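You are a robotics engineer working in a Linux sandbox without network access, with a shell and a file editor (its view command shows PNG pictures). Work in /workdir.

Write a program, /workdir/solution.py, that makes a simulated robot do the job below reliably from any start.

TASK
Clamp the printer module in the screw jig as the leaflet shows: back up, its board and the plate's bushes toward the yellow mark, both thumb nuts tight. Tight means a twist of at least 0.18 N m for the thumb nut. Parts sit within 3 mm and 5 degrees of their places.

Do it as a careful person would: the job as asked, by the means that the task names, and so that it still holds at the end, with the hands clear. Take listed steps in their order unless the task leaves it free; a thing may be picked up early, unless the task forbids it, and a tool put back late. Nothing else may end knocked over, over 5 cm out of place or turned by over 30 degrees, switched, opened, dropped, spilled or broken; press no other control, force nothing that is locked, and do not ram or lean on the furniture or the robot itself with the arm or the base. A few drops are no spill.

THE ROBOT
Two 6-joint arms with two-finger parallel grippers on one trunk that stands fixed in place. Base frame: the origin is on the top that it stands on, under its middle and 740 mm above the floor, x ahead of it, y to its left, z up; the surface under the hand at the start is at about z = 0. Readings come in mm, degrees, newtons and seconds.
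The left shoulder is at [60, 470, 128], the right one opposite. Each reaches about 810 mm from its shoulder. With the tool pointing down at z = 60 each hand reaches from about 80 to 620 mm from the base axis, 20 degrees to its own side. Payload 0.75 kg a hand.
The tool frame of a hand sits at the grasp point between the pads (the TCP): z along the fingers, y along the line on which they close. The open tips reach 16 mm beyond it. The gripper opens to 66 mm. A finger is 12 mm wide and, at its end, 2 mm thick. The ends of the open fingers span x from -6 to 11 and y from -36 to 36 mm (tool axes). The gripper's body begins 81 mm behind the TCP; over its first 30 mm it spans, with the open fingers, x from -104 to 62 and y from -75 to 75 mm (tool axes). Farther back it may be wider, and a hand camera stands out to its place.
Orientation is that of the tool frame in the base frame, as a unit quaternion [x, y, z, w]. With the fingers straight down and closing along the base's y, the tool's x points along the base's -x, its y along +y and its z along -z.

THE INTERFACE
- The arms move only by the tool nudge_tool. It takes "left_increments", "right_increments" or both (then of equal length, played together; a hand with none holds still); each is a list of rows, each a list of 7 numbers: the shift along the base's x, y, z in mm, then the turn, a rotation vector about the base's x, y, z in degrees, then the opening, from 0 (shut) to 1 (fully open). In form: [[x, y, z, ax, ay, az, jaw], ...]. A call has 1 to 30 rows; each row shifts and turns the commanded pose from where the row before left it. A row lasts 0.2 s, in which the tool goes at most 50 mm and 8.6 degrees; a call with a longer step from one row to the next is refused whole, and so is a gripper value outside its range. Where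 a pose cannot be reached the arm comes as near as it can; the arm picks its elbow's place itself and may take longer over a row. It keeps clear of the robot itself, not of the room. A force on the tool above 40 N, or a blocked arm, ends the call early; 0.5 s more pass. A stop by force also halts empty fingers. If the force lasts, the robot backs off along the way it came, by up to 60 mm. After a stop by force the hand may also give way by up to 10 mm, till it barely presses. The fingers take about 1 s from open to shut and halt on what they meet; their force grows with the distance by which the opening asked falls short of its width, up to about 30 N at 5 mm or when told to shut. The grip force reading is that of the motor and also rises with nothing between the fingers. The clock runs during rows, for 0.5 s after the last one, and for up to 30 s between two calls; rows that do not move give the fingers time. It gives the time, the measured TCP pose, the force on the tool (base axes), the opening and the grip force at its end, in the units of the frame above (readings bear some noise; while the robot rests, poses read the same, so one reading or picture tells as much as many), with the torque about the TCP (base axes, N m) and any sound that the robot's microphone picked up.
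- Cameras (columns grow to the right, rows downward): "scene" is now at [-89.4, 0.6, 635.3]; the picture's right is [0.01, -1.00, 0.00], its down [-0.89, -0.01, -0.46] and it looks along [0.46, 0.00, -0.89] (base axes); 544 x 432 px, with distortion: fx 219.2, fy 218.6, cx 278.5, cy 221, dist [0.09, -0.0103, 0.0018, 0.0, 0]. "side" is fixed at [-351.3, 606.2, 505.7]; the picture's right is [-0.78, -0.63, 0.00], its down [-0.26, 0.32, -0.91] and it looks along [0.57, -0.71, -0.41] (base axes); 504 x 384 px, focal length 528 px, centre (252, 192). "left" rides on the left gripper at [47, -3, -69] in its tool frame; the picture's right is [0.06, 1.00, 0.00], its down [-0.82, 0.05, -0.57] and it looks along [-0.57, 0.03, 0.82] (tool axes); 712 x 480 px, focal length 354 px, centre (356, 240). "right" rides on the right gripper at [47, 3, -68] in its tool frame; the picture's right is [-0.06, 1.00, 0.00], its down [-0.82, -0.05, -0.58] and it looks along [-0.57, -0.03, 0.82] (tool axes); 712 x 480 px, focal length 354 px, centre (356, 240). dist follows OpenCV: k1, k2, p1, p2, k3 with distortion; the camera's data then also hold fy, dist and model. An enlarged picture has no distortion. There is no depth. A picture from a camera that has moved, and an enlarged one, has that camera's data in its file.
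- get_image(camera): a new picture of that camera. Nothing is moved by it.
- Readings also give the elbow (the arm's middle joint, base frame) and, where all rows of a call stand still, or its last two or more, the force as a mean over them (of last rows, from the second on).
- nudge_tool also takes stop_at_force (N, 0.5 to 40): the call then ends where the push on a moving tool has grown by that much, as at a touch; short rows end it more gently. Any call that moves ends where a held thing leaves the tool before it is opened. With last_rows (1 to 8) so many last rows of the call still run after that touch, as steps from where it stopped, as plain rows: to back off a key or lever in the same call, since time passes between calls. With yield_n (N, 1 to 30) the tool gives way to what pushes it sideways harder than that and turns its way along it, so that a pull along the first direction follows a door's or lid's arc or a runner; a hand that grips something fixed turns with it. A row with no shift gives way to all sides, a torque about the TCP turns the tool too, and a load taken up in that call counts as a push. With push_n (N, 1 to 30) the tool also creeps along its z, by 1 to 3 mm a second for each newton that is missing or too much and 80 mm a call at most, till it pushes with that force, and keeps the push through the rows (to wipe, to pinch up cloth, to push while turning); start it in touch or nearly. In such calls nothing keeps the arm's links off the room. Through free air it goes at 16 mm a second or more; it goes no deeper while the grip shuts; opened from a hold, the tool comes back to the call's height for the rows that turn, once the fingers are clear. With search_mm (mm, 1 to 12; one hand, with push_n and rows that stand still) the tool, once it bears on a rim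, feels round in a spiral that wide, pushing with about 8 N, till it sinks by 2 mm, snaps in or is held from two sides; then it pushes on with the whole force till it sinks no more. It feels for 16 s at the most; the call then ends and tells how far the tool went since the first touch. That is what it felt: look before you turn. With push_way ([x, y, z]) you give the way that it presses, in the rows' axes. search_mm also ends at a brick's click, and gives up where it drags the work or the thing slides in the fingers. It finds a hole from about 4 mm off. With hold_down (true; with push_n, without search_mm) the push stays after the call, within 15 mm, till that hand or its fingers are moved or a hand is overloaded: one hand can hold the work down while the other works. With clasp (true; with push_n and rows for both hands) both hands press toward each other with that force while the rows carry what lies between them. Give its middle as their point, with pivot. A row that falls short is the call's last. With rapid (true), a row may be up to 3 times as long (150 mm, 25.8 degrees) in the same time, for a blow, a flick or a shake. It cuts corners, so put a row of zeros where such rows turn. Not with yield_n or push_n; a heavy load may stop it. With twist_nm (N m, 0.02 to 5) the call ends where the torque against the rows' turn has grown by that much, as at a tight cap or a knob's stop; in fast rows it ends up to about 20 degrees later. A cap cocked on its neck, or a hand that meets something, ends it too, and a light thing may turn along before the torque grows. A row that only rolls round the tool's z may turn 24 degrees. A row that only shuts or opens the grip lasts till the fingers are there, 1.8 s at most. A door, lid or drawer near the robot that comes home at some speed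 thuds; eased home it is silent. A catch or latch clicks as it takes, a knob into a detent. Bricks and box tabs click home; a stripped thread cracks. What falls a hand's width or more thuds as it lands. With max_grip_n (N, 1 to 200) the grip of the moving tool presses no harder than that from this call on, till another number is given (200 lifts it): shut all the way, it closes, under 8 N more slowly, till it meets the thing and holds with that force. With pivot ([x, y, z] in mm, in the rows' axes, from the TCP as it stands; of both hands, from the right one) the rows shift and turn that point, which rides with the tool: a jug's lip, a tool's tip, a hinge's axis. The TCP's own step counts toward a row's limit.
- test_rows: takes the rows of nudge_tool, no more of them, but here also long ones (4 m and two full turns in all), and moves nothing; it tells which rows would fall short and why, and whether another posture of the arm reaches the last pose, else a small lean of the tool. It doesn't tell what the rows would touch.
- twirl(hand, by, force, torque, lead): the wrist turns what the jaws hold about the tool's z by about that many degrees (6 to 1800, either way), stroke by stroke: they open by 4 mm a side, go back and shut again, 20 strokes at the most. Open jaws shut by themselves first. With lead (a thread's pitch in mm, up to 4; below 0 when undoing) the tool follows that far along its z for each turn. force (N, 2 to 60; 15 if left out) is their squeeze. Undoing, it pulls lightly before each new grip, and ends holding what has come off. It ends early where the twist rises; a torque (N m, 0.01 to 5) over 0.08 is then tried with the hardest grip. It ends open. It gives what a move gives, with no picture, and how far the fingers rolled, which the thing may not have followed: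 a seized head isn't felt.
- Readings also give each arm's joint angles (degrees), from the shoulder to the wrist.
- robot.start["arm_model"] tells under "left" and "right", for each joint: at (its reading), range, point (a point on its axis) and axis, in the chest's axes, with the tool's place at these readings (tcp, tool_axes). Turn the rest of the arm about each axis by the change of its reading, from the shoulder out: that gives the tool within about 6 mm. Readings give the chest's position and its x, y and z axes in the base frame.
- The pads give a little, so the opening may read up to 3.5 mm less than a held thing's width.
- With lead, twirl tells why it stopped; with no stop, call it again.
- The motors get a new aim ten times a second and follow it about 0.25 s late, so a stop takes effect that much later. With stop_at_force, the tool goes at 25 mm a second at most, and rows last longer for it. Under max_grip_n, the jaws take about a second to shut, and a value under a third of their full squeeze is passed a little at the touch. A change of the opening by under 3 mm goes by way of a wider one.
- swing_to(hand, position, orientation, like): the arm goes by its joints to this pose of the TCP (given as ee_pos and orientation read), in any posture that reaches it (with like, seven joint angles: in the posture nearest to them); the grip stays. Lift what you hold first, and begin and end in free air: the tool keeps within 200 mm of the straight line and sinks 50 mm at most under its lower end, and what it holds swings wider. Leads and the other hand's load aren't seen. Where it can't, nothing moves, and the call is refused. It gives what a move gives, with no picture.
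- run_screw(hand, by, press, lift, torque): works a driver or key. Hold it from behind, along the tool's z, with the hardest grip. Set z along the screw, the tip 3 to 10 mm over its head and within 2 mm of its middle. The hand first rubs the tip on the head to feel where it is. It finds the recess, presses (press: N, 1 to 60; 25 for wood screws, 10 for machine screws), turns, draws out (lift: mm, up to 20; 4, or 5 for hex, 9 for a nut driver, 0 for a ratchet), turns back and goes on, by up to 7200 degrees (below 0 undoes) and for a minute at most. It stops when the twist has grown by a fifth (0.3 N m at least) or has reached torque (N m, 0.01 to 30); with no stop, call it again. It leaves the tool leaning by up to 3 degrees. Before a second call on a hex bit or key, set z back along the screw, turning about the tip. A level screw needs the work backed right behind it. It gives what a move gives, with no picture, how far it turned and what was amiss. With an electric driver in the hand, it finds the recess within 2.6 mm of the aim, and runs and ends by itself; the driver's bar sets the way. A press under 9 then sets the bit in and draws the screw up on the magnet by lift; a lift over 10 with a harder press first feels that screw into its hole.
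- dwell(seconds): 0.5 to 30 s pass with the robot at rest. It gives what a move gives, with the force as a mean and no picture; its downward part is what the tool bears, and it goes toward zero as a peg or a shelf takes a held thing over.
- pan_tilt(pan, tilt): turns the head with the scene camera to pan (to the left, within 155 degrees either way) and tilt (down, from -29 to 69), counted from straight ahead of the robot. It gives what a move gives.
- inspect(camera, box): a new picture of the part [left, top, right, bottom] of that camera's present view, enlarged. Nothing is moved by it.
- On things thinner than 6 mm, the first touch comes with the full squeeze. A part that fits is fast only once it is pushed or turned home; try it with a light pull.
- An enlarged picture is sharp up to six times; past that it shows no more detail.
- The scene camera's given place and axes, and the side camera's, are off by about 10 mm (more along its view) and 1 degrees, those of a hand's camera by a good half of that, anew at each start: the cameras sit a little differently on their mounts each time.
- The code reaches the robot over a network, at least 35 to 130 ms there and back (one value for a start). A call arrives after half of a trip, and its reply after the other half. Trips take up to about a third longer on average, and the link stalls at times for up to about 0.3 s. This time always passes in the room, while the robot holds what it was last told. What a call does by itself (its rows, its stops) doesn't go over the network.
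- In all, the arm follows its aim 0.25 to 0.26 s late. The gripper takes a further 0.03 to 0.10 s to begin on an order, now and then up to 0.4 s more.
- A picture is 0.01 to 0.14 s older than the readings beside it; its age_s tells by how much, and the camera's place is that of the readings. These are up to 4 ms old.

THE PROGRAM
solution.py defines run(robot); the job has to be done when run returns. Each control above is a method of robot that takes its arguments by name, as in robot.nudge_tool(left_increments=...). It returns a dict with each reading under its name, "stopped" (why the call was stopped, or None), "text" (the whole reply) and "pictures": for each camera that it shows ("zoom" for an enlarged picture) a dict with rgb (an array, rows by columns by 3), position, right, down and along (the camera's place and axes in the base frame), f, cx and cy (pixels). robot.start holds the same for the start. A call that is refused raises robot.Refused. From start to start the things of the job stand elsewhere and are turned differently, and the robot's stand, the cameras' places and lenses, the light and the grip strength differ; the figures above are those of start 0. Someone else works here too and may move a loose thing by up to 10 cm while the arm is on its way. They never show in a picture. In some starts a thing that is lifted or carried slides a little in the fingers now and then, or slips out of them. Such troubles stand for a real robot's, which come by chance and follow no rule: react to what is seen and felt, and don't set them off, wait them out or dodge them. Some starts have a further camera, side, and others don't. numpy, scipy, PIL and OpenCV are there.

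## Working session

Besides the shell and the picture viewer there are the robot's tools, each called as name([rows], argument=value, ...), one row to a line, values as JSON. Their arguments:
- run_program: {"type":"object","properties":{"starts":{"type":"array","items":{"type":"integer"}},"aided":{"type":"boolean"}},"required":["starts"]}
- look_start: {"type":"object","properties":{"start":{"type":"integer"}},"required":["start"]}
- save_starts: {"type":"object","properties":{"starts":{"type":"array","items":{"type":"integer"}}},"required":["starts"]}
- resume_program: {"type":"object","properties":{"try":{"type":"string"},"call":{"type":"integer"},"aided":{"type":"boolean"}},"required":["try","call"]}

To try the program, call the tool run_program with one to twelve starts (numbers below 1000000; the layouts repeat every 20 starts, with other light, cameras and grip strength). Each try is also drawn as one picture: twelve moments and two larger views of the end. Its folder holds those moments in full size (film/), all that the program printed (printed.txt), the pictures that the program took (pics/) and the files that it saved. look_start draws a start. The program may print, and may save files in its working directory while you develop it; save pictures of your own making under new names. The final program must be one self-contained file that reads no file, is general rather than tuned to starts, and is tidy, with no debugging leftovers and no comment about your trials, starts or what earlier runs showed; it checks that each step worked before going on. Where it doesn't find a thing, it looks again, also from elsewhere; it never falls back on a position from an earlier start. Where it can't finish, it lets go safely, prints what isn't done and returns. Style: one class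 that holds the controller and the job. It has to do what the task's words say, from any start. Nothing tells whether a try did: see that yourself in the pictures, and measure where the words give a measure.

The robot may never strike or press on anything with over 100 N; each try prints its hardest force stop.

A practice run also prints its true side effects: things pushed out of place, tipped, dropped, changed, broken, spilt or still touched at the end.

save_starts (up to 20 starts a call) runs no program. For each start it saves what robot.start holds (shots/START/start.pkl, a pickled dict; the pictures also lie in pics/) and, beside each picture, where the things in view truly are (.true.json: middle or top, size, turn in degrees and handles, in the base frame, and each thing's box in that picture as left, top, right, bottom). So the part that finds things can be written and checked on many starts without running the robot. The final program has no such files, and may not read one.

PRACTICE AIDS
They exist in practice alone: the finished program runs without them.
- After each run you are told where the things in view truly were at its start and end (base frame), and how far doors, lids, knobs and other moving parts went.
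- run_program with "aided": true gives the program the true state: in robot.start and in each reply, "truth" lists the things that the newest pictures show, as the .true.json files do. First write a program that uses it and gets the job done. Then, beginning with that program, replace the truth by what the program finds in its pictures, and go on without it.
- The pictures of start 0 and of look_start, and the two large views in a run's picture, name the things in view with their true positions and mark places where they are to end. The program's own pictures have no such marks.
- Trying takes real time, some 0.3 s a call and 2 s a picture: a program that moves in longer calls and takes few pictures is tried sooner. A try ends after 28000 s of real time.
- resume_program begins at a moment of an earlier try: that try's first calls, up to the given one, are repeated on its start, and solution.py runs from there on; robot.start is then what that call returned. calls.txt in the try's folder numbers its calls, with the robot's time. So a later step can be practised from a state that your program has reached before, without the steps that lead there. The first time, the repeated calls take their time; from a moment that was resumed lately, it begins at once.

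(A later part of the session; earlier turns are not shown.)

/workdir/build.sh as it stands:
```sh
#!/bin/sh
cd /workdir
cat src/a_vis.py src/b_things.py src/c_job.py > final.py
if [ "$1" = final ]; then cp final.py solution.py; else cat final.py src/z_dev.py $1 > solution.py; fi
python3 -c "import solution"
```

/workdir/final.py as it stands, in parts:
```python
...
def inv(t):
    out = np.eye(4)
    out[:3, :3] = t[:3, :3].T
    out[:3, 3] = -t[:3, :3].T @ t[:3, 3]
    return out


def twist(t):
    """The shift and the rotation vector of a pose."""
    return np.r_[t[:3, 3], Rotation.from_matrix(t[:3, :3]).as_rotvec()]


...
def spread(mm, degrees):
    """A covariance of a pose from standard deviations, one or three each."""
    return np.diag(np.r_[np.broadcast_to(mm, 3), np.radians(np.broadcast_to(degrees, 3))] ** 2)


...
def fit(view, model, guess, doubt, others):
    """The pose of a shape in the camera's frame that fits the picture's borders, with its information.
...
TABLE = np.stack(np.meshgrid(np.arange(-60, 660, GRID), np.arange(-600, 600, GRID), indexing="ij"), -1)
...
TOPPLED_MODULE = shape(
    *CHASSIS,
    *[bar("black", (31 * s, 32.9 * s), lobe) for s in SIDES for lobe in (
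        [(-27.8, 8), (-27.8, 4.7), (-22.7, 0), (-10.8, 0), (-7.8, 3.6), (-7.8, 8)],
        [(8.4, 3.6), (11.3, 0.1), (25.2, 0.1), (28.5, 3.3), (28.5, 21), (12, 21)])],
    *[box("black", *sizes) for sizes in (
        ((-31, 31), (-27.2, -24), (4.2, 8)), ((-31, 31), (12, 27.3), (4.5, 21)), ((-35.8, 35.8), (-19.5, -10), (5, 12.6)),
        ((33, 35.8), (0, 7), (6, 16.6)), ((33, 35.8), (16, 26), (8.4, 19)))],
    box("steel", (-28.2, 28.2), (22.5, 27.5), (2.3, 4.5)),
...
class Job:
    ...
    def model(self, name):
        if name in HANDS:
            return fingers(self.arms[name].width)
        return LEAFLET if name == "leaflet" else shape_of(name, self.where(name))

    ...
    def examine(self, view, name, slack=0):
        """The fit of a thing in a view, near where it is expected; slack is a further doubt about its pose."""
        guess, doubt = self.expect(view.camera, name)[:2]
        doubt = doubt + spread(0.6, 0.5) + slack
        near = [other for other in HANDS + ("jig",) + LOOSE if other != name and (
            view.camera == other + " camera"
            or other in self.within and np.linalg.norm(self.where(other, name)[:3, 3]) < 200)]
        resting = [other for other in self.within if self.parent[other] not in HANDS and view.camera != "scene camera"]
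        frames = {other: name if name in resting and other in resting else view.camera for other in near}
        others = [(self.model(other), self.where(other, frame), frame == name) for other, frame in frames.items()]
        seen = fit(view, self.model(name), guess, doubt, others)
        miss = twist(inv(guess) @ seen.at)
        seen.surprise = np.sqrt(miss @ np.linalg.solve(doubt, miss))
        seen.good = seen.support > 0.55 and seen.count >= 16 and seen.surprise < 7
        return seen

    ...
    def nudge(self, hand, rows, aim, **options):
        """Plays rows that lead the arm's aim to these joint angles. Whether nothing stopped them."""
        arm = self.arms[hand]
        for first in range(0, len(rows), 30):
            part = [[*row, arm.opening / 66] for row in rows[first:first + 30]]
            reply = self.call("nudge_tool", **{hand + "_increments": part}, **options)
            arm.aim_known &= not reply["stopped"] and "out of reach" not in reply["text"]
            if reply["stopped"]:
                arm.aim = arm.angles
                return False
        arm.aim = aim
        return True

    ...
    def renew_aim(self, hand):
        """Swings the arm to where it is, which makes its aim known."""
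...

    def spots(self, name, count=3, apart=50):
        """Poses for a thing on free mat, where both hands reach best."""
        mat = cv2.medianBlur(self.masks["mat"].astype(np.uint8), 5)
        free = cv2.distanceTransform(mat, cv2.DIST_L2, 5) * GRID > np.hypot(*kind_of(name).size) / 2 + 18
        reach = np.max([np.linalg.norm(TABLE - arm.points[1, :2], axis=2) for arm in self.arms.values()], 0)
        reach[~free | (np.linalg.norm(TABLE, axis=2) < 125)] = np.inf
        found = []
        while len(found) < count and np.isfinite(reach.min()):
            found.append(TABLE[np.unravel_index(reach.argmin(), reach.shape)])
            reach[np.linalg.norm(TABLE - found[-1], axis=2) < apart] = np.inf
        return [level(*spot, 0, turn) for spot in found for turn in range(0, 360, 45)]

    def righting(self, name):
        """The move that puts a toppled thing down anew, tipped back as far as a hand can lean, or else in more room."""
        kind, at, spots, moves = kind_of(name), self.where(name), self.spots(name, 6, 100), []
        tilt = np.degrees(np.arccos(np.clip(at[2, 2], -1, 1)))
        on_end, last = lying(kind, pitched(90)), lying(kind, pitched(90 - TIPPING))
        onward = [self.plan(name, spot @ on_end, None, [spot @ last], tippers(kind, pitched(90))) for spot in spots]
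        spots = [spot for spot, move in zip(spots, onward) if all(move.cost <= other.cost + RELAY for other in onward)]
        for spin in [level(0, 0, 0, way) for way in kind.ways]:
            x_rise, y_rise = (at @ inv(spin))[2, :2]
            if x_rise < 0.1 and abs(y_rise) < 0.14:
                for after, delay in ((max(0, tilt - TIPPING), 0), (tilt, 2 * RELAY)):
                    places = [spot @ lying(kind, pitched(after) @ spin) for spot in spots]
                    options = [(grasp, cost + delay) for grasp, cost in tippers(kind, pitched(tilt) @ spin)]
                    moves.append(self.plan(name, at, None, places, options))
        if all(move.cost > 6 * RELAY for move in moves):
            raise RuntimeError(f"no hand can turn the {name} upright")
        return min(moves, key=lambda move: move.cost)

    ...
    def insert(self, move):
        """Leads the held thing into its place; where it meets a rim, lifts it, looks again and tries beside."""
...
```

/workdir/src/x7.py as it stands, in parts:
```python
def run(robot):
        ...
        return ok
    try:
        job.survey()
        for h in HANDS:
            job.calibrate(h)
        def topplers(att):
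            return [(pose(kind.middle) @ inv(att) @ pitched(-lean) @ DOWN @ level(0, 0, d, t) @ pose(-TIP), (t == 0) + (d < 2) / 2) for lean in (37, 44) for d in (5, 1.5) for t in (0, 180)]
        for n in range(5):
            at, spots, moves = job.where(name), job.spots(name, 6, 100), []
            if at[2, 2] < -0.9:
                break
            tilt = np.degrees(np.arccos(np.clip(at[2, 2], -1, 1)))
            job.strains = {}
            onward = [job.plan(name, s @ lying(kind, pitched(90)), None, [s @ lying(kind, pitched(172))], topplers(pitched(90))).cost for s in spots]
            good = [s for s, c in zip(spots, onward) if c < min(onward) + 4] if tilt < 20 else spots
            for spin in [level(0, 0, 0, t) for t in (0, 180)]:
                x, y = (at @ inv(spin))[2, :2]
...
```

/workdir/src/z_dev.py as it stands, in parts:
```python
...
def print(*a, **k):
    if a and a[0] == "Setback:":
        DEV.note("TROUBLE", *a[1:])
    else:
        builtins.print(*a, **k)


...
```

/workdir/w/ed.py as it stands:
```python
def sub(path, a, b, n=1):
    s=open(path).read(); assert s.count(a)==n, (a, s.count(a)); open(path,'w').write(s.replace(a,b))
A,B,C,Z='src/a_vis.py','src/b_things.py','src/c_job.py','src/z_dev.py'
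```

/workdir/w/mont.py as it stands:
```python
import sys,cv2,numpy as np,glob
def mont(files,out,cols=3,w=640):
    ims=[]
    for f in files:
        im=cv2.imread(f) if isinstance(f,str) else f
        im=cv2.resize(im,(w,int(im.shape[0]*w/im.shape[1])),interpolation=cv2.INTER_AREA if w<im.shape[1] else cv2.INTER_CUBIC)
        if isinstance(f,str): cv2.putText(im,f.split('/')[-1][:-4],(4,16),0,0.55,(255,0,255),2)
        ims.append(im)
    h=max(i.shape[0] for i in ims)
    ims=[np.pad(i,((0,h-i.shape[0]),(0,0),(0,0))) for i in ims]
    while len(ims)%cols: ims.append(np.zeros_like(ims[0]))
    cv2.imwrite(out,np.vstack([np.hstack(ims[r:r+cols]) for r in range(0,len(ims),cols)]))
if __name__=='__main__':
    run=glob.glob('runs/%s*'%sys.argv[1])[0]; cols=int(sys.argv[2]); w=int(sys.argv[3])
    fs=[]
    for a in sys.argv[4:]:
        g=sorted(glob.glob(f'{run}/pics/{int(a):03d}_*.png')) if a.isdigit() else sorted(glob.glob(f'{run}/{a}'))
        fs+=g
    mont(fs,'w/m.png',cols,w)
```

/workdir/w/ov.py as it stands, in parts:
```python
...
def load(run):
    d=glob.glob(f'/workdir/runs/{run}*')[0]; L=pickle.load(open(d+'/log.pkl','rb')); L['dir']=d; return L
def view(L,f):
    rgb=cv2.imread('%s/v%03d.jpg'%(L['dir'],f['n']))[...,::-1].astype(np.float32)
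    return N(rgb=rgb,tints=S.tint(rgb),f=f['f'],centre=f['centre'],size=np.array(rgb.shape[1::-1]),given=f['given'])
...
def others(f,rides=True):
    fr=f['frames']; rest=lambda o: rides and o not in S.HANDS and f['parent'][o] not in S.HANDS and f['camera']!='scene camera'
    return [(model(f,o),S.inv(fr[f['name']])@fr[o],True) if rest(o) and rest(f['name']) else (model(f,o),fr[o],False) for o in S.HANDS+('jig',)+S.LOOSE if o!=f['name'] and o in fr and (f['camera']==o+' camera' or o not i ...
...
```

View /workdir/w/m.png

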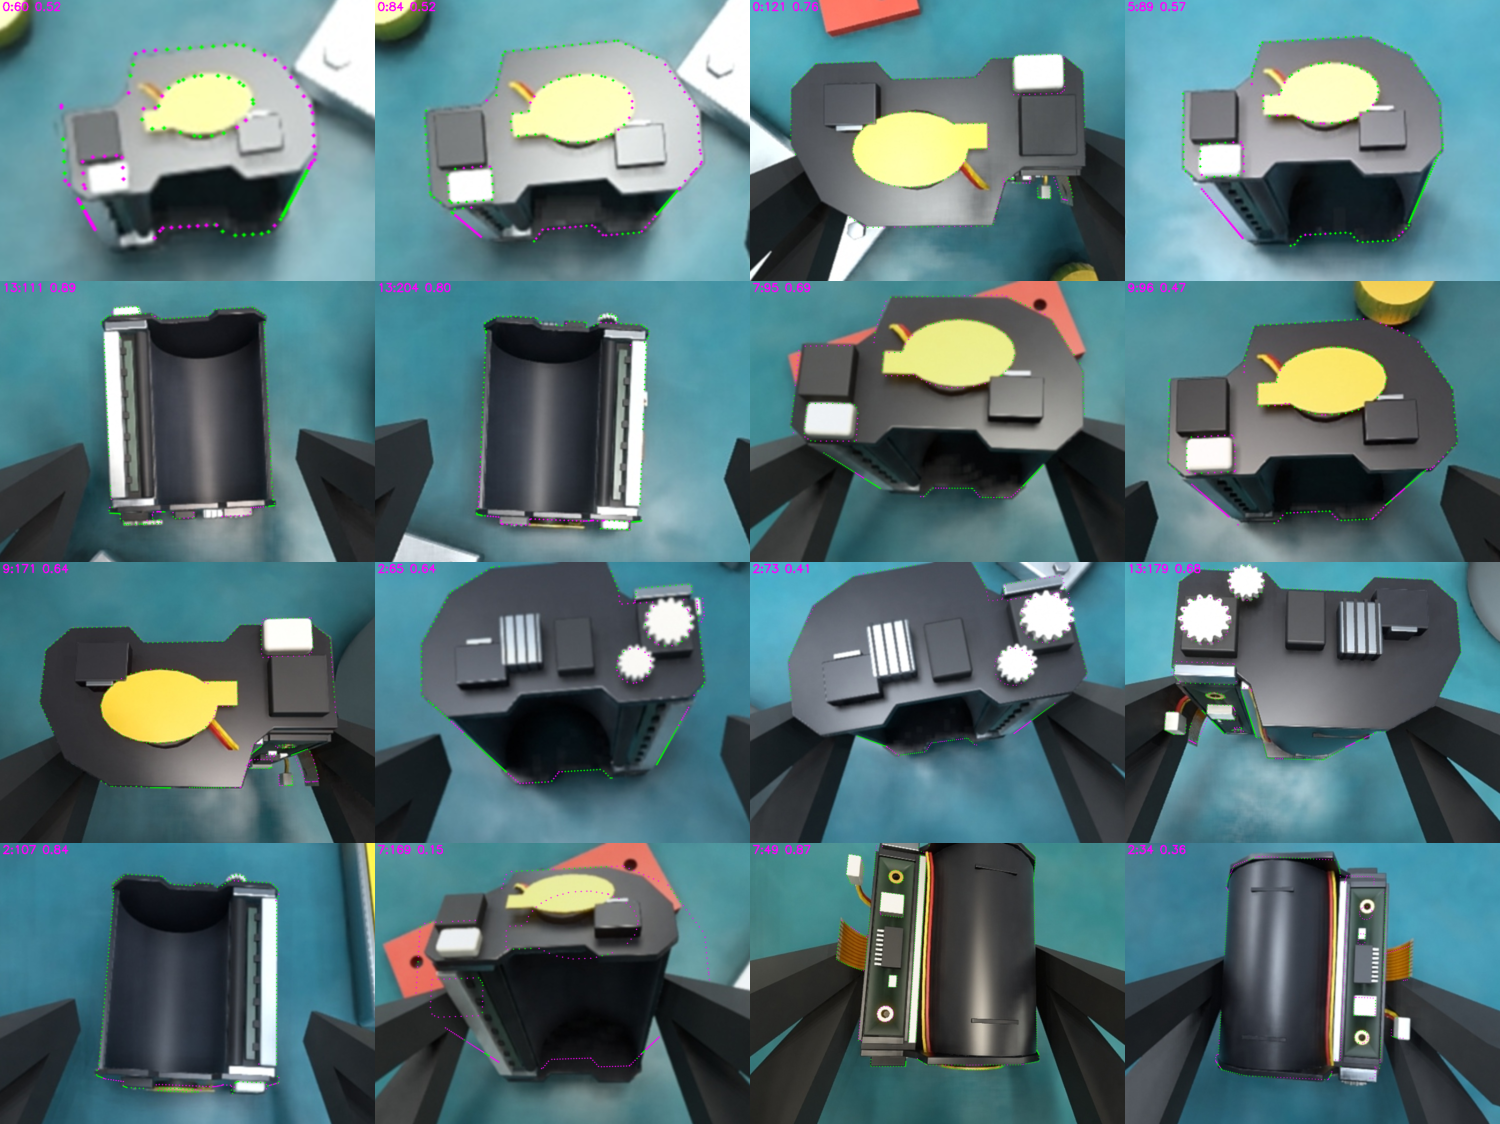

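```bash
cd /workdir; sed -n '/RIGHT/,$p' runs/043_start5/notes.txt | cut -c1-210 | tail -32
```

```text
[149|377]   see+ module r sup 0.79 n 176 sur 2.63 [ -9.64   8.98 -15.41  -1.59   1.96  -0.75] 
[150|379]     step r 69.2 left [-0.97 -0.08  1.59 -0.25  0.35 -0.01] lag [ 0.19 -0.02 -0.19  0.5   0.17 -0.04] F [1.8, 2.3, 3.9]
[151|379]   see module r sup 0.74 n 221 sur 0.99 [-0.36  0.98  1.04 -0.07  0.23 -0.13] 
[151|379]   see+ module r sup 0.75 n 226 sur 0.35 [-0.48  1.    1.03 -0.02  0.4  -0.14] 
[152|381]     step r 38.5 left [ 0.3  -0.95  0.65  0.04  0.19 -0.22] lag [-0.03 -0.28  0.21  0.5  -0.18 -0.22] F [0.9, 1.0, 4.3]
[153|381]   see module r sup 0.62 n 283 sur 0.94 [-0.72  0.2   0.49  0.09  0.32 -0.12] 
[153|381]   see+ module r sup 0.64 n 281 sur 0.25 [-0.83  0.19  0.51  0.08  0.4  -0.16] 
[154|383]     step r 4.2 left [ 0.5  -0.71 -0.77 -0.26  0.08  0.09] lag [-0.09 -2.2   0.01  0.3  -0.02 -0.23] F [4.2, 12.7, -4.9]
[155|385]     step r 25.6 left [ 0.4  -0.49 -1.76 -0.24  0.09  0.04] lag [ 0.03 -1.88  0.02  0.32 -0.12 -0.28] F [2.3, 8.0, -2.5]
[157|387] grip right 0 -> 59.1 33.2
[158|389]     step r 25.0 left [-0.56 -0.82 -0.95 -0.19 -0.01 -0.15] lag [-0.06 -2.29 -0.48  0.17  0.21  0.22] F [-0.3, 1.1, -7.7]
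[159|389]   see module r sup 0.58 n 291 sur 0.54 [-0.19 -0.47 -0.58  0.33  0.11 -0.11] 
[159|389]   see+ module r sup 0.58 n 290 sur 0.42 [-0.19 -0.47 -0.59  0.33  0.14 -0.09] 
[160|391]     step r 20.0 left [-0.5  -0.73 -0.84  0.06  0.08 -0.12] lag [-0.08 -2.4  -0.26  0.48  0.01  0.06] F [1.1, 0.6, -7.1]
[161|392]     step r 21.5 left [ 0.    0.26  0.25  0.06  0.08 -0.12] lag [-0.14 -2.37 -0.49  0.48  0.17  0.12] F [-0.6, 0.3, -6.7]
[163|397] nudge_tool ["right hand out of reach, approached as far as the arm can: row 16 (row 16: the arm would meet the robot's body; short by 35.0 mm and 2.0 degrees)"]
[163|397]     step r 318.0 left [-65.95 171.92  18.35  48.45 -12.09  37.63] lag [  9.85  10.62 -23.78   5.55 -21.78 -45.36] F [4.1, -13.6, 0.8]
[164|398] nudge_tool ["right hand out of reach, approached as far as the arm can: row 1 (row 1: the arm would meet the robot's body; short by 21.0 mm and 8.0 degrees)"]
[164|398]     step r 185.1 left [-65.67 171.62  18.45  48.45 -12.09  37.63] lag [  9.81  10.57 -23.71   5.55 -21.78 -45.4 ] F [4.1, -12.5, 0.4]
[164|398] TROUBLE the right hand does not get where it has to go
[165|399] nudge_tool ["right hand out of reach, approached as far as the arm can: row 1 (row 1: the arm would meet the robot's body; short by 23.0 mm and 8.0 degrees)"]
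[165|399]     step r 19.2 left [-0.01 -0.3  19.4   0.   -0.   -0.  ] lag [ 9.8  -3.75 -2.44 -0.44  2.87  1.55] F [4.1, -10.9, 0.3]
[166|400] nudge_tool ["right hand out of reach, approached as far as the arm can: row 1 (row 1: the arm would meet the robot's body; short by 9.0 mm and 0.0 degrees)"]
[166|400]     step r 19.4 left [ 0.1  -0.1  19.39 -0.02 -0.02 -0.08] lag [ 9.79 -3.72 -2.49 -0.46  2.87  1.64] F [5.0, -7.6, 1.9]
[167|401] nudge_tool ["right hand out of reach, approached as far as the arm can: row 1 (row 1: the arm would meet the robot's body; short by 18.0 mm and 0.0 degrees)"]
[167|401]     step r 19.4 left [ 0.1  -0.1  19.39  0.   -0.   -0.  ] lag [ 9.78 -3.7  -2.51 -0.45  2.9   1.56] F [5.3, -7.5, 1.3]
[168|402] nudge_tool ["right hand out of reach, approached as far as the arm can: row 1 (row 1: the arm would meet the robot's body; short by 10.0 mm and 0.0 degrees)"]
[168|402]     step r 19.4 left [-0.05 -0.08 19.53 -0.01  0.17 -0.09] lag [ 9.71 -3.69 -2.5  -0.28  2.93  1.55] F [5.0, -7.6, 1.5]
[169|405]     step r 150.6 left [-66.77  -6.61  37.49   2.16   4.48   7.55] lag [ 8.58 -5.86  2.52  5.05  3.06 -0.3 ] F [-0.3, -3.1, 1.0]
[170|407]     step r 76.9 left [-67.2   -7.43  35.95   1.53   4.7    7.77] lag [ 8.64 -7.57  1.85  5.    3.43 -0.29] F [2.8, 8.6, -5.2]
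[170|407] left offsets [-0.29  0.51 -0.83  1.14 -0.79  2.84] mount [ 3.15 -2.33 -1.83  0.43  0.15  0.44]
[170|407] right offsets [-1.76 -1.21  1.55  1.44 -0.57 -1.19] mount [2.07 1.9  6.92 0.13 0.2  0.2 ]
```

View /workdir/runs/043_start5/film.png

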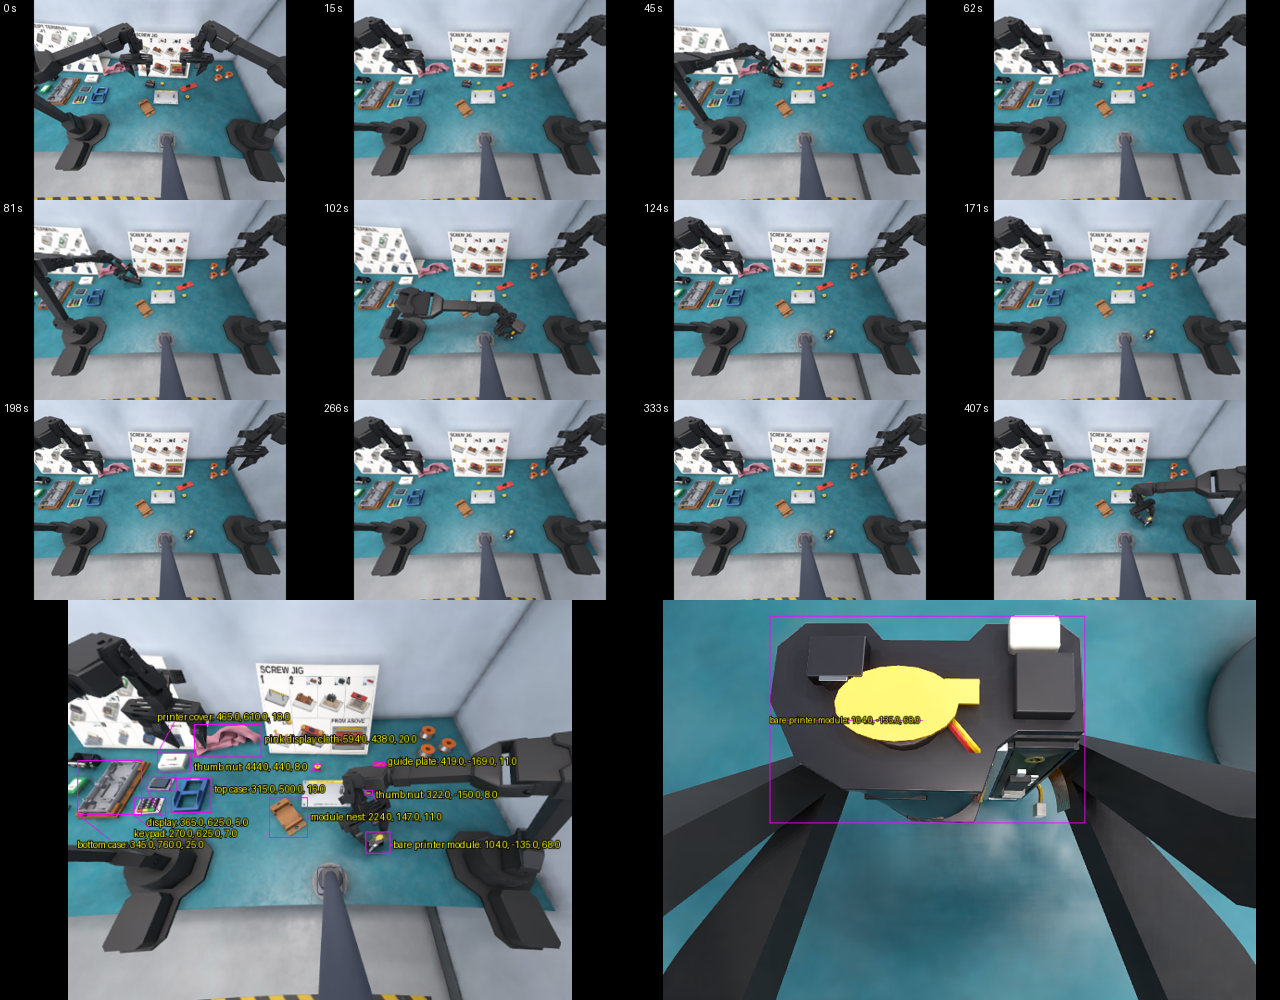

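```bash
cd /workdir; grep -h -A1 "out of reach" runs/03[0-9]*/notes.txt runs/04[0-2]*/notes.txt | cut -c1-250 | head -40; grep -c "out of reach" runs/043*/notes.txt; python3 - <<'E'
import sys; sys.path.insert(0,'w'); sys.path.insert(0,'.')
from ov import *
np.set_printoptions(precision=1,suppress=True,linewidth=200)
L=load('043_start5')
for e in L['log']:
    if 161<=e['n']<=166:
        r=e['r']; rows=np.array(e['k'].get('right_increments',[[0]*7])); print(e['n'],e['name'],len(rows),rows[:,:6].sum(0),r['right_ee_pos'],r['stopped'],r['t'],r['right_elbow'])
        if e['n']==163: print(np.cumsum(rows[:,:3],0)+prev)
        prev=np.array(r['right_ee_pos'])
E
```

```text
runs/043_start0/notes.txt:0
runs/043_start13/notes.txt:0
runs/043_start2/notes.txt:0
runs/043_start5/notes.txt:6
runs/043_start7/notes.txt:0
runs/043_start9/notes.txt:0
161 nudge_tool 3 [ 0.3 -0.5 22.2 -0.  -0.1  0. ] [50.1, -138.6, 108.6] None 392.3 [92.4, -308.3, 386.7]
162 swing_to 1 [0 0 0 0 0 0] [50.5, -138.6, 108.7] None 393.1 [92.4, -308.3, 386.7]
163 nudge_tool 30 [-56.2 299.3  21.5  99.3  -3.9  70.2] [72.0, 0.5, 88.4] None 397.1 [104.2, -270.9, 357.7]
[[  53.2 -140.1  113.5]
 [  55.1 -142.8  113.2]
 [  58.4 -147.1  112.8]
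 [  63.3 -152.6  112.3]
 [  70.2 -158.9  111.8]
 [  80.  -164.9  111.2]
 [  93.9 -168.7  110.8]
 [ 116.2 -164.1  112.7]
 [ 151.  -145.8  102.2]
 [ 176.5 -109.1  102.9]
 [ 202.   -72.5  103.5]
 [ 167.4  -53.9   99.4]
 [ 132.8  -35.2   95.3]
 [  98.2  -16.6   91.1]
 [  63.7    2.    87. ]
 [  29.1   20.7   82.8]
 [  27.    31.5   83.1]
 [  24.9   42.4   83.3]
 [  22.8   52.9   84. ]
 [  20.6   63.4   84.6]
 [  16.2   83.    86.7]
 [  11.8  100.9   89.2]
 [   7.7  116.9   92.2]
 [   3.9  130.6   95.2]
 [   0.2  174.9  102.9]
 [  -3.5  168.7  131.4]
 [  -4.8  164.3  130.7]
 [  -5.5  161.6  130.3]
 [  -5.7  160.7  130.2]
 [  -5.7  160.7  130.2]]
164 nudge_tool 22 [-0.   0.   0.  -0.6  1.2  1.2] [71.7, 0.8, 88.3] None 398.0 [104.2, -270.9, 357.7]
165 nudge_tool 12 [  -2.1 -164.    -7.3  -50.     7.   -26.9] [71.7, 1.1, 88.1] None 398.8 [104.2, -270.9, 357.7]
166 nudge_tool 3 [ 0.   0.3  0.   0.  -0.  -0. ] [71.6, 1.2, 88.1] None 399.7 [104.3, -269.8, 355.6]
```

```bash
cd /workdir; python3 - <<'E'
import sys; sys.path.insert(0,'w')
from ed import *
sub(C,'''            arm.aim_known &= not reply["stopped"] and "out of reach" not in reply["text"]
            if reply["stopped"]:
                arm.aim = arm.angles
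                return False
''','''            if reply["stopped"] or "out of reach" in reply["text"]:
                arm.aim, arm.aim_known = arm.angles, False
                if not reply["stopped"]:
                    self.renew_aim(hand)
                return False
''')
sub(C,'''        seen = fit(view, self.model(name), guess, doubt, others)
''','''        model = self.model(name)
        seen = fit(view, model, guess, doubt, others)
''')
sub(C,'''        seen.good = seen.support > 0.55 and seen.count >= 16 and seen.surprise < 7
''','''        seen.good = seen.support > (0.38 if model is TOPPLED_MODULE else 0.55) and seen.count > 15 and seen.surprise < 7
''')
sub(C,'''    def spots(self, name, count=3, apart=50):
        """Poses for a thing on free mat, where both hands reach best."""''','''    def spots(self, name, count=3, apart=50, ahead=0):
        """Poses for a thing on free mat, at least so far ahead of the mast, where both hands reach best."""''')
sub(C,'''        reach[~free | (np.linalg.norm(TABLE, axis=2) < 125)] = np.inf''','''        reach[~free | (np.linalg.norm(TABLE, axis=2) < 125) | (TABLE[..., 0] < ahead)] = np.inf''')
sub(C,'''self.spots(name, 6, 100), []''','''self.spots(name, 6, 100, 100), []''')
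sub(B,'''        ((-31, 31), (-27.2, -24), (4.2, 8)), ((-31, 31), (12, 27.3), (4.5, 21)), ((-35.8, 35.8), (-19.5, -10), (5, 12.6)),
        ((33, 35.8), (0, 7), (6, 16.6)), ((33, 35.8), (16, 26), (8.4, 19)))],''','''        ((-31, 31), (-27.2, -24), (4.2, 8)), ((-31, 31), (12, 27.3), (4.5, 21)), ((33, 35.8), (0, 7), (6, 16.6)),
        ((-35.8, 35.8), (-19.5, -10), (5, 12.6)), ((33, 35.8), (16, 26), (8.4, 19)))],''')
s=open('src/x7.py').read().replace("job.spots(name, 6, 100), []","job.spots(name, 6, 100, 100), []"); open('src/x7.py','w').write(s)
E
./build.sh src/x7.py; awk 'length>120' final.py
cat > w/t11.py <<'E'
"""offline: upright module fits with old and new model on logged views"""
import sys,glob; sys.path.insert(0,'w'); sys.path.insert(0,'.')
from ov import *
import final_035 as O
res=[]
for d in sorted(glob.glob('runs/038_*'))[:12]:
    L=load(d.split('/')[1]); seen=set()
    for f in L['fits']:
        if f['name']=='module' and f['seen'].support>0.6 and f['n'] not in seen and (S.inv(f['frames'][None])@f['frames']['module'])[2,2]>0.9:
            seen.add(f['n']); v=view(L,f); o=others(f)
            a,b=[S.fit(v,m,f['guess'],f['doubt']+S.spread(.6,.5),o) for m in (O.MODULE,S.MODULE)]
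            res.append((f['camera']=='scene camera',a.support,b.support,*np.abs(S.twist(S.inv(a.at)@b.at)*[1,1,1,57,57,57])))
r=np.array(res); np.set_printoptions(precision=2,suppress=True)
for k in (0,1): x=r[r[:,0]==k]; print(len(x),x.mean(0),np.percentile(x[:,2]-x[:,1],[0,10,50,90,100]),x[:,3:].max(0))
E
python3 w/t11.py
```

```text
122 [0.   0.93 0.94 0.03 0.01 0.03 0.03 0.03 0.01] [-0.06 -0.01  0.    0.04  0.06] [0.27 0.1  0.28 0.28 0.3  0.08]
16 [1.   0.93 0.92 0.02 0.02 0.02 0.01 0.02 0.03] [-0.04 -0.02 -0.    0.02  0.02] [0.06 0.03 0.08 0.05 0.07 0.07]
```

run_program(starts=[0,5,13,1,3,9,11,16], aided=true)

```text
start 0: the program ran to its end; ended at 298 s after 170 calls; force stops 0; side effects: none; picture: runs/044_start0/film.png
truly, at the start (base frame, mm): module nest middle [175.0, 164.0, 11.0], turned -137.0 degrees; bare printer module middle [300.0, 241.0, 16.0], turned 87.0 degrees; guide plate middle [329.0, -197.0, 11.0], turned -39.0 degrees; thumb nut middle [115.0, -110.0, 8.0], turned 167.0 degrees; thumb nut middle [367.0, -41.0, 8.0], turned 12.0 degrees; screw jig leaflet middle [531.0, 17.0, 133.0], turned -91.0 degrees; solder reel middle [465.0, -410.0, 15.0], turned 130.0 degrees; top case middle [265.0, 500.0, 16.0], turned -88.0 degrees; pink display cloth middle [544.0, 438.0, 20.0]
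truly, at the end (base frame, mm): module nest middle [175.0, 164.0, 11.0], turned -137.0 degrees; bare printer module middle [356.0, 128.0, 16.0], turned 92.0 degrees; guide plate middle [329.0, -197.0, 11.0], turned -39.0 degrees; thumb nut middle [115.0, -110.0, 8.0], turned 167.0 degrees; thumb nut middle [367.0, -41.0, 8.0], turned 12.0 degrees; solder reel middle [465.0, -410.0, 15.0], turned 130.0 degrees; top case middle [265.0, 500.0, 16.0], turned -88.0 degrees; pink display cloth middle [544.0, 438.0, 20.0]; solder reel middle [495.0, -500.0, 15.0], turned 90.0 degrees; printer cover middle [415.0, 610.0, 18.0], turned -86.0 degrees; solder reel middle [575.0, -440.0, 15.0], turned 170.0 degrees; display middle [315.0, 625.0, 5.0], turned -93.0 degrees; keypad middle [220.0, 625.0, 7.0], turned -85.0 degrees; screw jig leaflet middle [531.0, 17.0, 133.0], turned -91.0 degrees; bottom case middle [295.0, 760.0, 25.0], turned -90.0 degrees
sequence [(-1.0, 0.0, -0.0), (0.0, -0.0, -1.0), '|', (1.0, 0.0, -0.0), (0.0, -0.0, 1.0)]
troubles []

start 5: the program ran to its end; ended at 473 s after 226 calls; force stops 0; side effects: none; picture: runs/044_start5/film.png
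truly, at the start (base frame, mm): module nest middle [224.0, 147.0, 11.0], turned 37.0 degrees; bare printer module middle [437.0, 140.0, 16.0], turned 76.0 degrees; guide plate middle [419.0, -169.0, 11.0], turned 114.0 degrees; thumb nut middle [444.0, 44.0, 8.0], turned -86.0 degrees; thumb nut middle [322.0, -150.0, 8.0], turned -79.0 degrees; screw jig leaflet middle [617.0, 38.0, 133.0], turned -92.0 degrees; solder reel middle [515.0, -410.0, 15.0], turned 130.0 degrees; top case middle [315.0, 500.0, 16.0], turned -88.0 degrees
truly, at the end (base frame, mm): module nest middle [224.0, 147.0, 11.0], turned 37.0 degrees; bare printer module middle [98.0, 174.0, 16.0], turned 131.0 degrees; guide plate middle [419.0, -169.0, 11.0], turned 114.0 degrees; thumb nut middle [444.0, 44.0, 8.0], turned -86.0 degrees; thumb nut middle [322.0, -150.0, 8.0], turned -79.0 degrees; top case middle [315.0, 500.0, 16.0], turned -88.0 degrees; solder reel middle [515.0, -410.0, 15.0], turned 130.0 degrees; solder reel middle [545.0, -500.0, 15.0], turned 90.0 degrees; pink display cloth middle [594.0, 438.0, 20.0]; display middle [365.0, 625.0, 5.0], turned -93.0 degrees; printer cover middle [465.0, 610.0, 18.0], turned -86.0 degrees; keypad middle [270.0, 625.0, 7.0], turned -85.0 degrees; solder reel middle [625.0, -440.0, 15.0], turned 170.0 degrees
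sequence [(-1.0, 0.0, 0.0), (0.0, -0.0, -1.0), '|', (0.0, -0.0, -1.0), (0.0, -0.0, -1.0), (1.0, 0.0, 0.0), (-0.0, 0.0, 1.0)]
troubles ['the left arm was stopped', 'the module is not where it was']

start 13: the program ran to its end; ended at 630 s after 314 calls; force stops 0; side effects: none; picture: runs/044_start13/film.png
truly, at the start (base frame, mm): module nest middle [204.0, 298.0, 11.0], turned -118.0 degrees; bare printer module middle [351.0, 171.0, 16.0], turned 117.0 degrees; guide plate middle [267.0, -190.0, 11.0], turned -110.0 degrees; thumb nut middle [354.0, 57.0, 8.0], turned 143.0 degrees; thumb nut middle [324.0, -63.0, 8.0], turned 23.0 degrees; screw jig leaflet middle [524.0, 10.0, 133.0], turned -90.0 degrees; top case middle [215.0, 500.0, 16.0], turned -88.0 degrees; pink display cloth middle [494.0, 438.0, 20.0]
truly, at the end (base frame, mm): module nest middle [204.0, 298.0, 11.0], turned -118.0 degrees; bare printer module middle [104.0, -114.0, 16.0], turned -135.0 degrees; guide plate middle [267.0, -190.0, 11.0], turned -110.0 degrees; thumb nut middle [354.0, 57.0, 8.0], turned 143.0 degrees; thumb nut middle [324.0, -63.0, 8.0], turned 23.0 degrees; solder reel middle [415.0, -410.0, 15.0], turned 130.0 degrees; solder reel middle [445.0, -500.0, 15.0], turned 90.0 degrees; pink display cloth middle [494.0, 438.0, 20.0]; top case middle [215.0, 500.0, 16.0], turned -88.0 degrees; solder reel middle [525.0, -440.0, 15.0], turned 170.0 degrees; printer cover middle [365.0, 610.0, 18.0], turned -86.0 degrees; display middle [265.0, 625.0, 5.0], turned -93.0 degrees; keypad middle [170.0, 625.0, 7.0], turned -85.0 degrees; screw jig leaflet middle [524.0, 10.0, 133.0], turned -90.0 degrees
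sequence [(1.0, 0.0, -0.0), (-0.0, -0.0, -1.0), '|', (0.0, 0.0, -1.0), (-0.0, 0.0, -1.0), (0.0, -0.0, -1.0), (-0.0, -0.0, -1.0), (1.0, -0.0, 0.0), (-0.0, -0.0, 1.0)]
troubles ['the right hand cannot reach where it has to go']

start 1: the program ran to its end; ended at 395 s after 218 calls; force stops 1, the hardest at 44 N; side effects: none; picture: runs/044_start1/film.png
truly, at the start (base frame, mm): module nest middle [388.0, 226.0, 11.0], turned 57.0 degrees; bare printer module middle [431.0, 55.0, 16.0], turned 58.0 degrees; guide plate middle [379.0, -269.0, 11.0], turned -32.0 degrees; thumb nut middle [201.0, -122.0, 8.0], turned -144.0 degrees; thumb nut middle [405.0, -81.0, 8.0], turned -44.0 degrees; screw jig leaflet middle [607.0, -62.0, 133.0], turned -92.0 degrees; top case middle [315.0, 400.0, 16.0], turned -88.0 degrees; pink display cloth middle [594.0, 338.0, 20.0]
truly, at the end (base frame, mm): module nest middle [388.0, 226.0, 11.0], turned 57.0 degrees; bare printer module middle [113.0, -108.0, 16.0], turned 48.0 degrees; guide plate middle [379.0, -269.0, 11.0], turned -32.0 degrees; thumb nut middle [201.0, -122.0, 8.0], turned -144.0 degrees; thumb nut middle [405.0, -81.0, 8.0], turned -44.0 degrees; top case middle [315.0, 400.0, 16.0], turned -88.0 degrees; display middle [365.0, 525.0, 5.0], turned -93.0 degrees; printer cover middle [465.0, 510.0, 18.0], turned -86.0 degrees; keypad middle [270.0, 525.0, 7.0], turned -85.0 degrees; solder reel middle [515.0, -510.0, 15.0], turned 130.0 degrees; pink display cloth middle [594.0, 338.0, 20.0]; bottom case middle [345.0, 660.0, 25.0], turned -90.0 degrees; solder reel middle [545.0, -600.0, 15.0], turned 90.0 degrees; solder reel middle [625.0, -540.0, 15.0], turned 170.0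 degrees; terminal leaflet middle [639.0, 660.0, 133.0], turned -90.0 degrees; screw jig leaflet middle [607.0, -62.0, 133.0], turned -92.0 degrees
sequence [(-1.0, 0.0, -0.0), (-0.0, -0.0, -1.0), '|', (0.0, 0.0, -1.0), (-1.0, 0.0, -0.0), (-1.0, 0.0, -0.0), (-0.0, -0.0, 1.0)]
troubles ['the module is not where it was', 'the left arm was stopped']

start 3: the program ran to its end; ended at 308 s after 176 calls; force stops 0; side effects: none; picture: runs/044_start3/film.png
truly, at the start (base frame, mm): module nest middle [124.0, 164.0, 11.0], turned 31.0 degrees; bare printer module middle [308.0, 234.0, 16.0], turned 98.0 degrees; guide plate middle [371.0, -293.0, 11.0], turned -91.0 degrees; thumb nut middle [367.0, -37.0, 8.0], turned 35.0 degrees; thumb nut middle [302.0, -234.0, 8.0], turned -59.0 degrees; solder reel middle [465.0, -410.0, 15.0], turned 130.0 degrees; screw jig leaflet middle [547.0, 16.0, 133.0], turned -94.0 degrees; solder reel middle [575.0, -440.0, 15.0], turned 170.0 degrees; solder reel middle [495.0, -500.0, 15.0], turned 90.0 degrees
truly, at the end (base frame, mm): module nest middle [124.0, 164.0, 11.0], turned 31.0 degrees; bare printer module middle [205.0, -146.0, 16.0], turned -46.0 degrees; guide plate middle [371.0, -293.0, 11.0], turned -91.0 degrees; thumb nut middle [367.0, -37.0, 8.0], turned 35.0 degrees; thumb nut middle [302.0, -234.0, 8.0], turned -59.0 degrees; top case middle [265.0, 500.0, 16.0], turned -88.0 degrees; solder reel middle [465.0, -410.0, 15.0], turned 130.0 degrees; pink display cloth middle [544.0, 438.0, 20.0]; solder reel middle [495.0, -500.0, 15.0], turned 90.0 degrees; printer cover middle [415.0, 610.0, 18.0], turned -86.0 degrees; display middle [315.0, 625.0, 5.0], turned -93.0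 degrees; solder reel middle [575.0, -440.0, 15.0], turned 170.0 degrees; keypad middle [220.0, 625.0, 7.0], turned -85.0 degrees; bottom case middle [295.0, 760.0, 25.0], turned -90.0 degrees; screw jig leaflet middle [547.0, 16.0, 133.0], turned -94.0 degrees
sequence [(1.0, -0.0, -0.0), (-0.0, 0.0, -1.0), '|', (1.0, -0.0, -0.0), (-0.0, 0.0, 1.0)]
troubles []

start 9: the program ran to its end; ended at 364 s after 189 calls; force stops 0; side effects: none; picture: runs/044_start9/film.png
truly, at the start (base frame, mm): module nest middle [444.0, 35.0, 11.0], turned -79.0 degrees; bare printer module middle [347.0, 223.0, 16.0], turned 87.0 degrees; guide plate middle [282.0, -339.0, 11.0], turned 82.0 degrees; thumb nut middle [357.0, 134.0, 8.0], turned -85.0 degrees; thumb nut middle [180.0, -36.0, 8.0], turned 87.0 degrees; screw jig leaflet middle [630.0, 28.0, 133.0], turned -90.0 degrees; solder reel middle [515.0, -410.0, 15.0], turned 130.0 degrees; top case middle [315.0, 500.0, 16.0], turned -88.0 degrees
truly, at the end (base frame, mm): module nest middle [444.0, 35.0, 11.0], turned -79.0 degrees; bare printer module middle [108.0, 147.0, 16.0], turned -47.0 degrees; guide plate middle [282.0, -339.0, 11.0], turned 82.0 degrees; thumb nut middle [357.0, 134.0, 8.0], turned -85.0 degrees; thumb nut middle [180.0, -36.0, 8.0], turned 87.0 degrees; top case middle [315.0, 500.0, 16.0], turned -88.0 degrees; solder reel middle [515.0, -410.0, 15.0], turned 130.0 degrees; solder reel middle [545.0, -500.0, 15.0], turned 90.0 degrees; pink display cloth middle [594.0, 438.0, 20.0]; display middle [365.0, 625.0, 5.0], turned -93.0 degrees; printer cover middle [465.0, 610.0, 18.0], turned -86.0 degrees; keypad middle [270.0, 625.0, 7.0], turned -85.0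 degrees; solder reel middle [625.0, -440.0, 15.0], turned 170.0 degrees
sequence [(-1.0, 0.0, 0.0), (0.0, -0.0, -1.0), '|', (-1.0, 0.0, -0.0), (0.0, 0.0, 1.0)]
troubles []

start 11: the program ran to its end; ended at 347 s after 199 calls; force stops 0; side effects: none; picture: runs/044_start11/film.png
truly, at the start (base frame, mm): module nest middle [242.0, 222.0, 11.0], turned 143.0 degrees; bare printer module middle [426.0, 168.0, 16.0], turned 102.0 degrees; guide plate middle [362.0, -218.0, 11.0], turned 93.0 degrees; thumb nut middle [228.0, 101.0, 8.0], turned -91.0 degrees; thumb nut middle [274.0, -137.0, 8.0], turned -117.0 degrees; screw jig leaflet middle [602.0, -70.0, 133.0], turned -95.0 degrees; top case middle [315.0, 500.0, 16.0], turned -88.0 degrees; solder reel middle [515.0, -410.0, 15.0], turned 130.0 degrees
truly, at the end (base frame, mm): module nest middle [242.0, 222.0, 11.0], turned 143.0 degrees; bare printer module middle [98.0, 110.0, 16.0], turned 133.0 degrees; guide plate middle [362.0, -218.0, 11.0], turned 93.0 degrees; thumb nut middle [228.0, 101.0, 8.0], turned -91.0 degrees; thumb nut middle [274.0, -137.0, 8.0], turned -117.0 degrees; top case middle [315.0, 500.0, 16.0], turned -88.0 degrees; solder reel middle [515.0, -410.0, 15.0], turned 130.0 degrees; solder reel middle [545.0, -500.0, 15.0], turned 90.0 degrees; pink display cloth middle [594.0, 438.0, 20.0]; display middle [365.0, 625.0, 5.0], turned -93.0 degrees; printer cover middle [465.0, 610.0, 18.0], turned -86.0 degrees; keypad middle [270.0, 625.0, 7.0], turned -85.0 degrees; solder reel middle [625.0, -440.0, 15.0], turned 170.0 degrees; screw jig leaflet middle [602.0, -70.0, 133.0], turned -95.0 degrees; bottom case middle [345.0, 760.0,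 25.0], turned -90.0 degrees
sequence [(-0.0, -0.0, 1.0), (-1.0, 0.0, 0.0), (0.0, -0.0, -1.0), '|', (1.0, 0.0, 0.0), (-0.0, -0.0, 1.0)]
troubles ['toppling the module is not where it was']

start 16: the program ran to its end; ended at 304 s after 169 calls; force stops 0; side effects: none; picture: runs/044_start16/film.png
truly, at the start (base frame, mm): module nest middle [118.0, -133.0, 11.0], turned 117.0 degrees; bare printer module middle [239.0, 122.0, 16.0], turned 61.0 degrees; guide plate middle [303.0, -226.0, 11.0], turned 58.0 degrees; thumb nut middle [342.0, -393.0, 8.0], turned 119.0 degrees; thumb nut middle [414.0, -127.0, 8.0], turned 144.0 degrees; solder reel middle [465.0, -460.0, 15.0], turned 130.0 degrees; solder reel middle [495.0, -550.0, 15.0], turned 90.0 degrees; screw jig leaflet middle [578.0, -33.0, 133.0], turned -89.0 degrees; solder reel middle [575.0, -490.0, 15.0], turned 170.0 degrees
truly, at the end (base frame, mm): module nest middle [118.0, -133.0, 11.0], turned 117.0 degrees; bare printer module middle [195.0, 112.0, 16.0], turned 179.0 degrees; guide plate middle [303.0, -226.0, 11.0], turned 58.0 degrees; thumb nut middle [342.0, -393.0, 8.0], turned 119.0 degrees; thumb nut middle [414.0, -127.0, 8.0], turned 144.0 degrees; top case middle [265.0, 450.0, 16.0], turned -88.0 degrees; solder reel middle [465.0, -460.0, 15.0], turned 130.0 degrees; pink display cloth middle [544.0, 388.0, 20.0]; printer cover middle [415.0, 560.0, 18.0], turned -86.0 degrees; display middle [315.0, 575.0, 5.0], turned -93.0 degrees; solder reel middle [495.0, -550.0, 15.0], turned 90.0 degrees; keypad middle [220.0, 575.0, 7.0], turned -85.0 degrees; solder reel middle [575.0, -490.0, 15.0], turned 170.0 degrees; bottom case middle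 [295.0, 710.0, 25.0], turned -90.0 degrees; screw jig leaflet middle [578.0, -33.0, 133.0], turned -89.0 degrees; terminal leaflet middle [589.0, 710.0, 133.0], turned -90.0 degrees
sequence [(-1.0, 0.0, 0.0), (0.0, -0.0, -1.0), '|', (-1.0, 0.0, -0.0), (-0.0, -0.0, 1.0)]
troubles []
```

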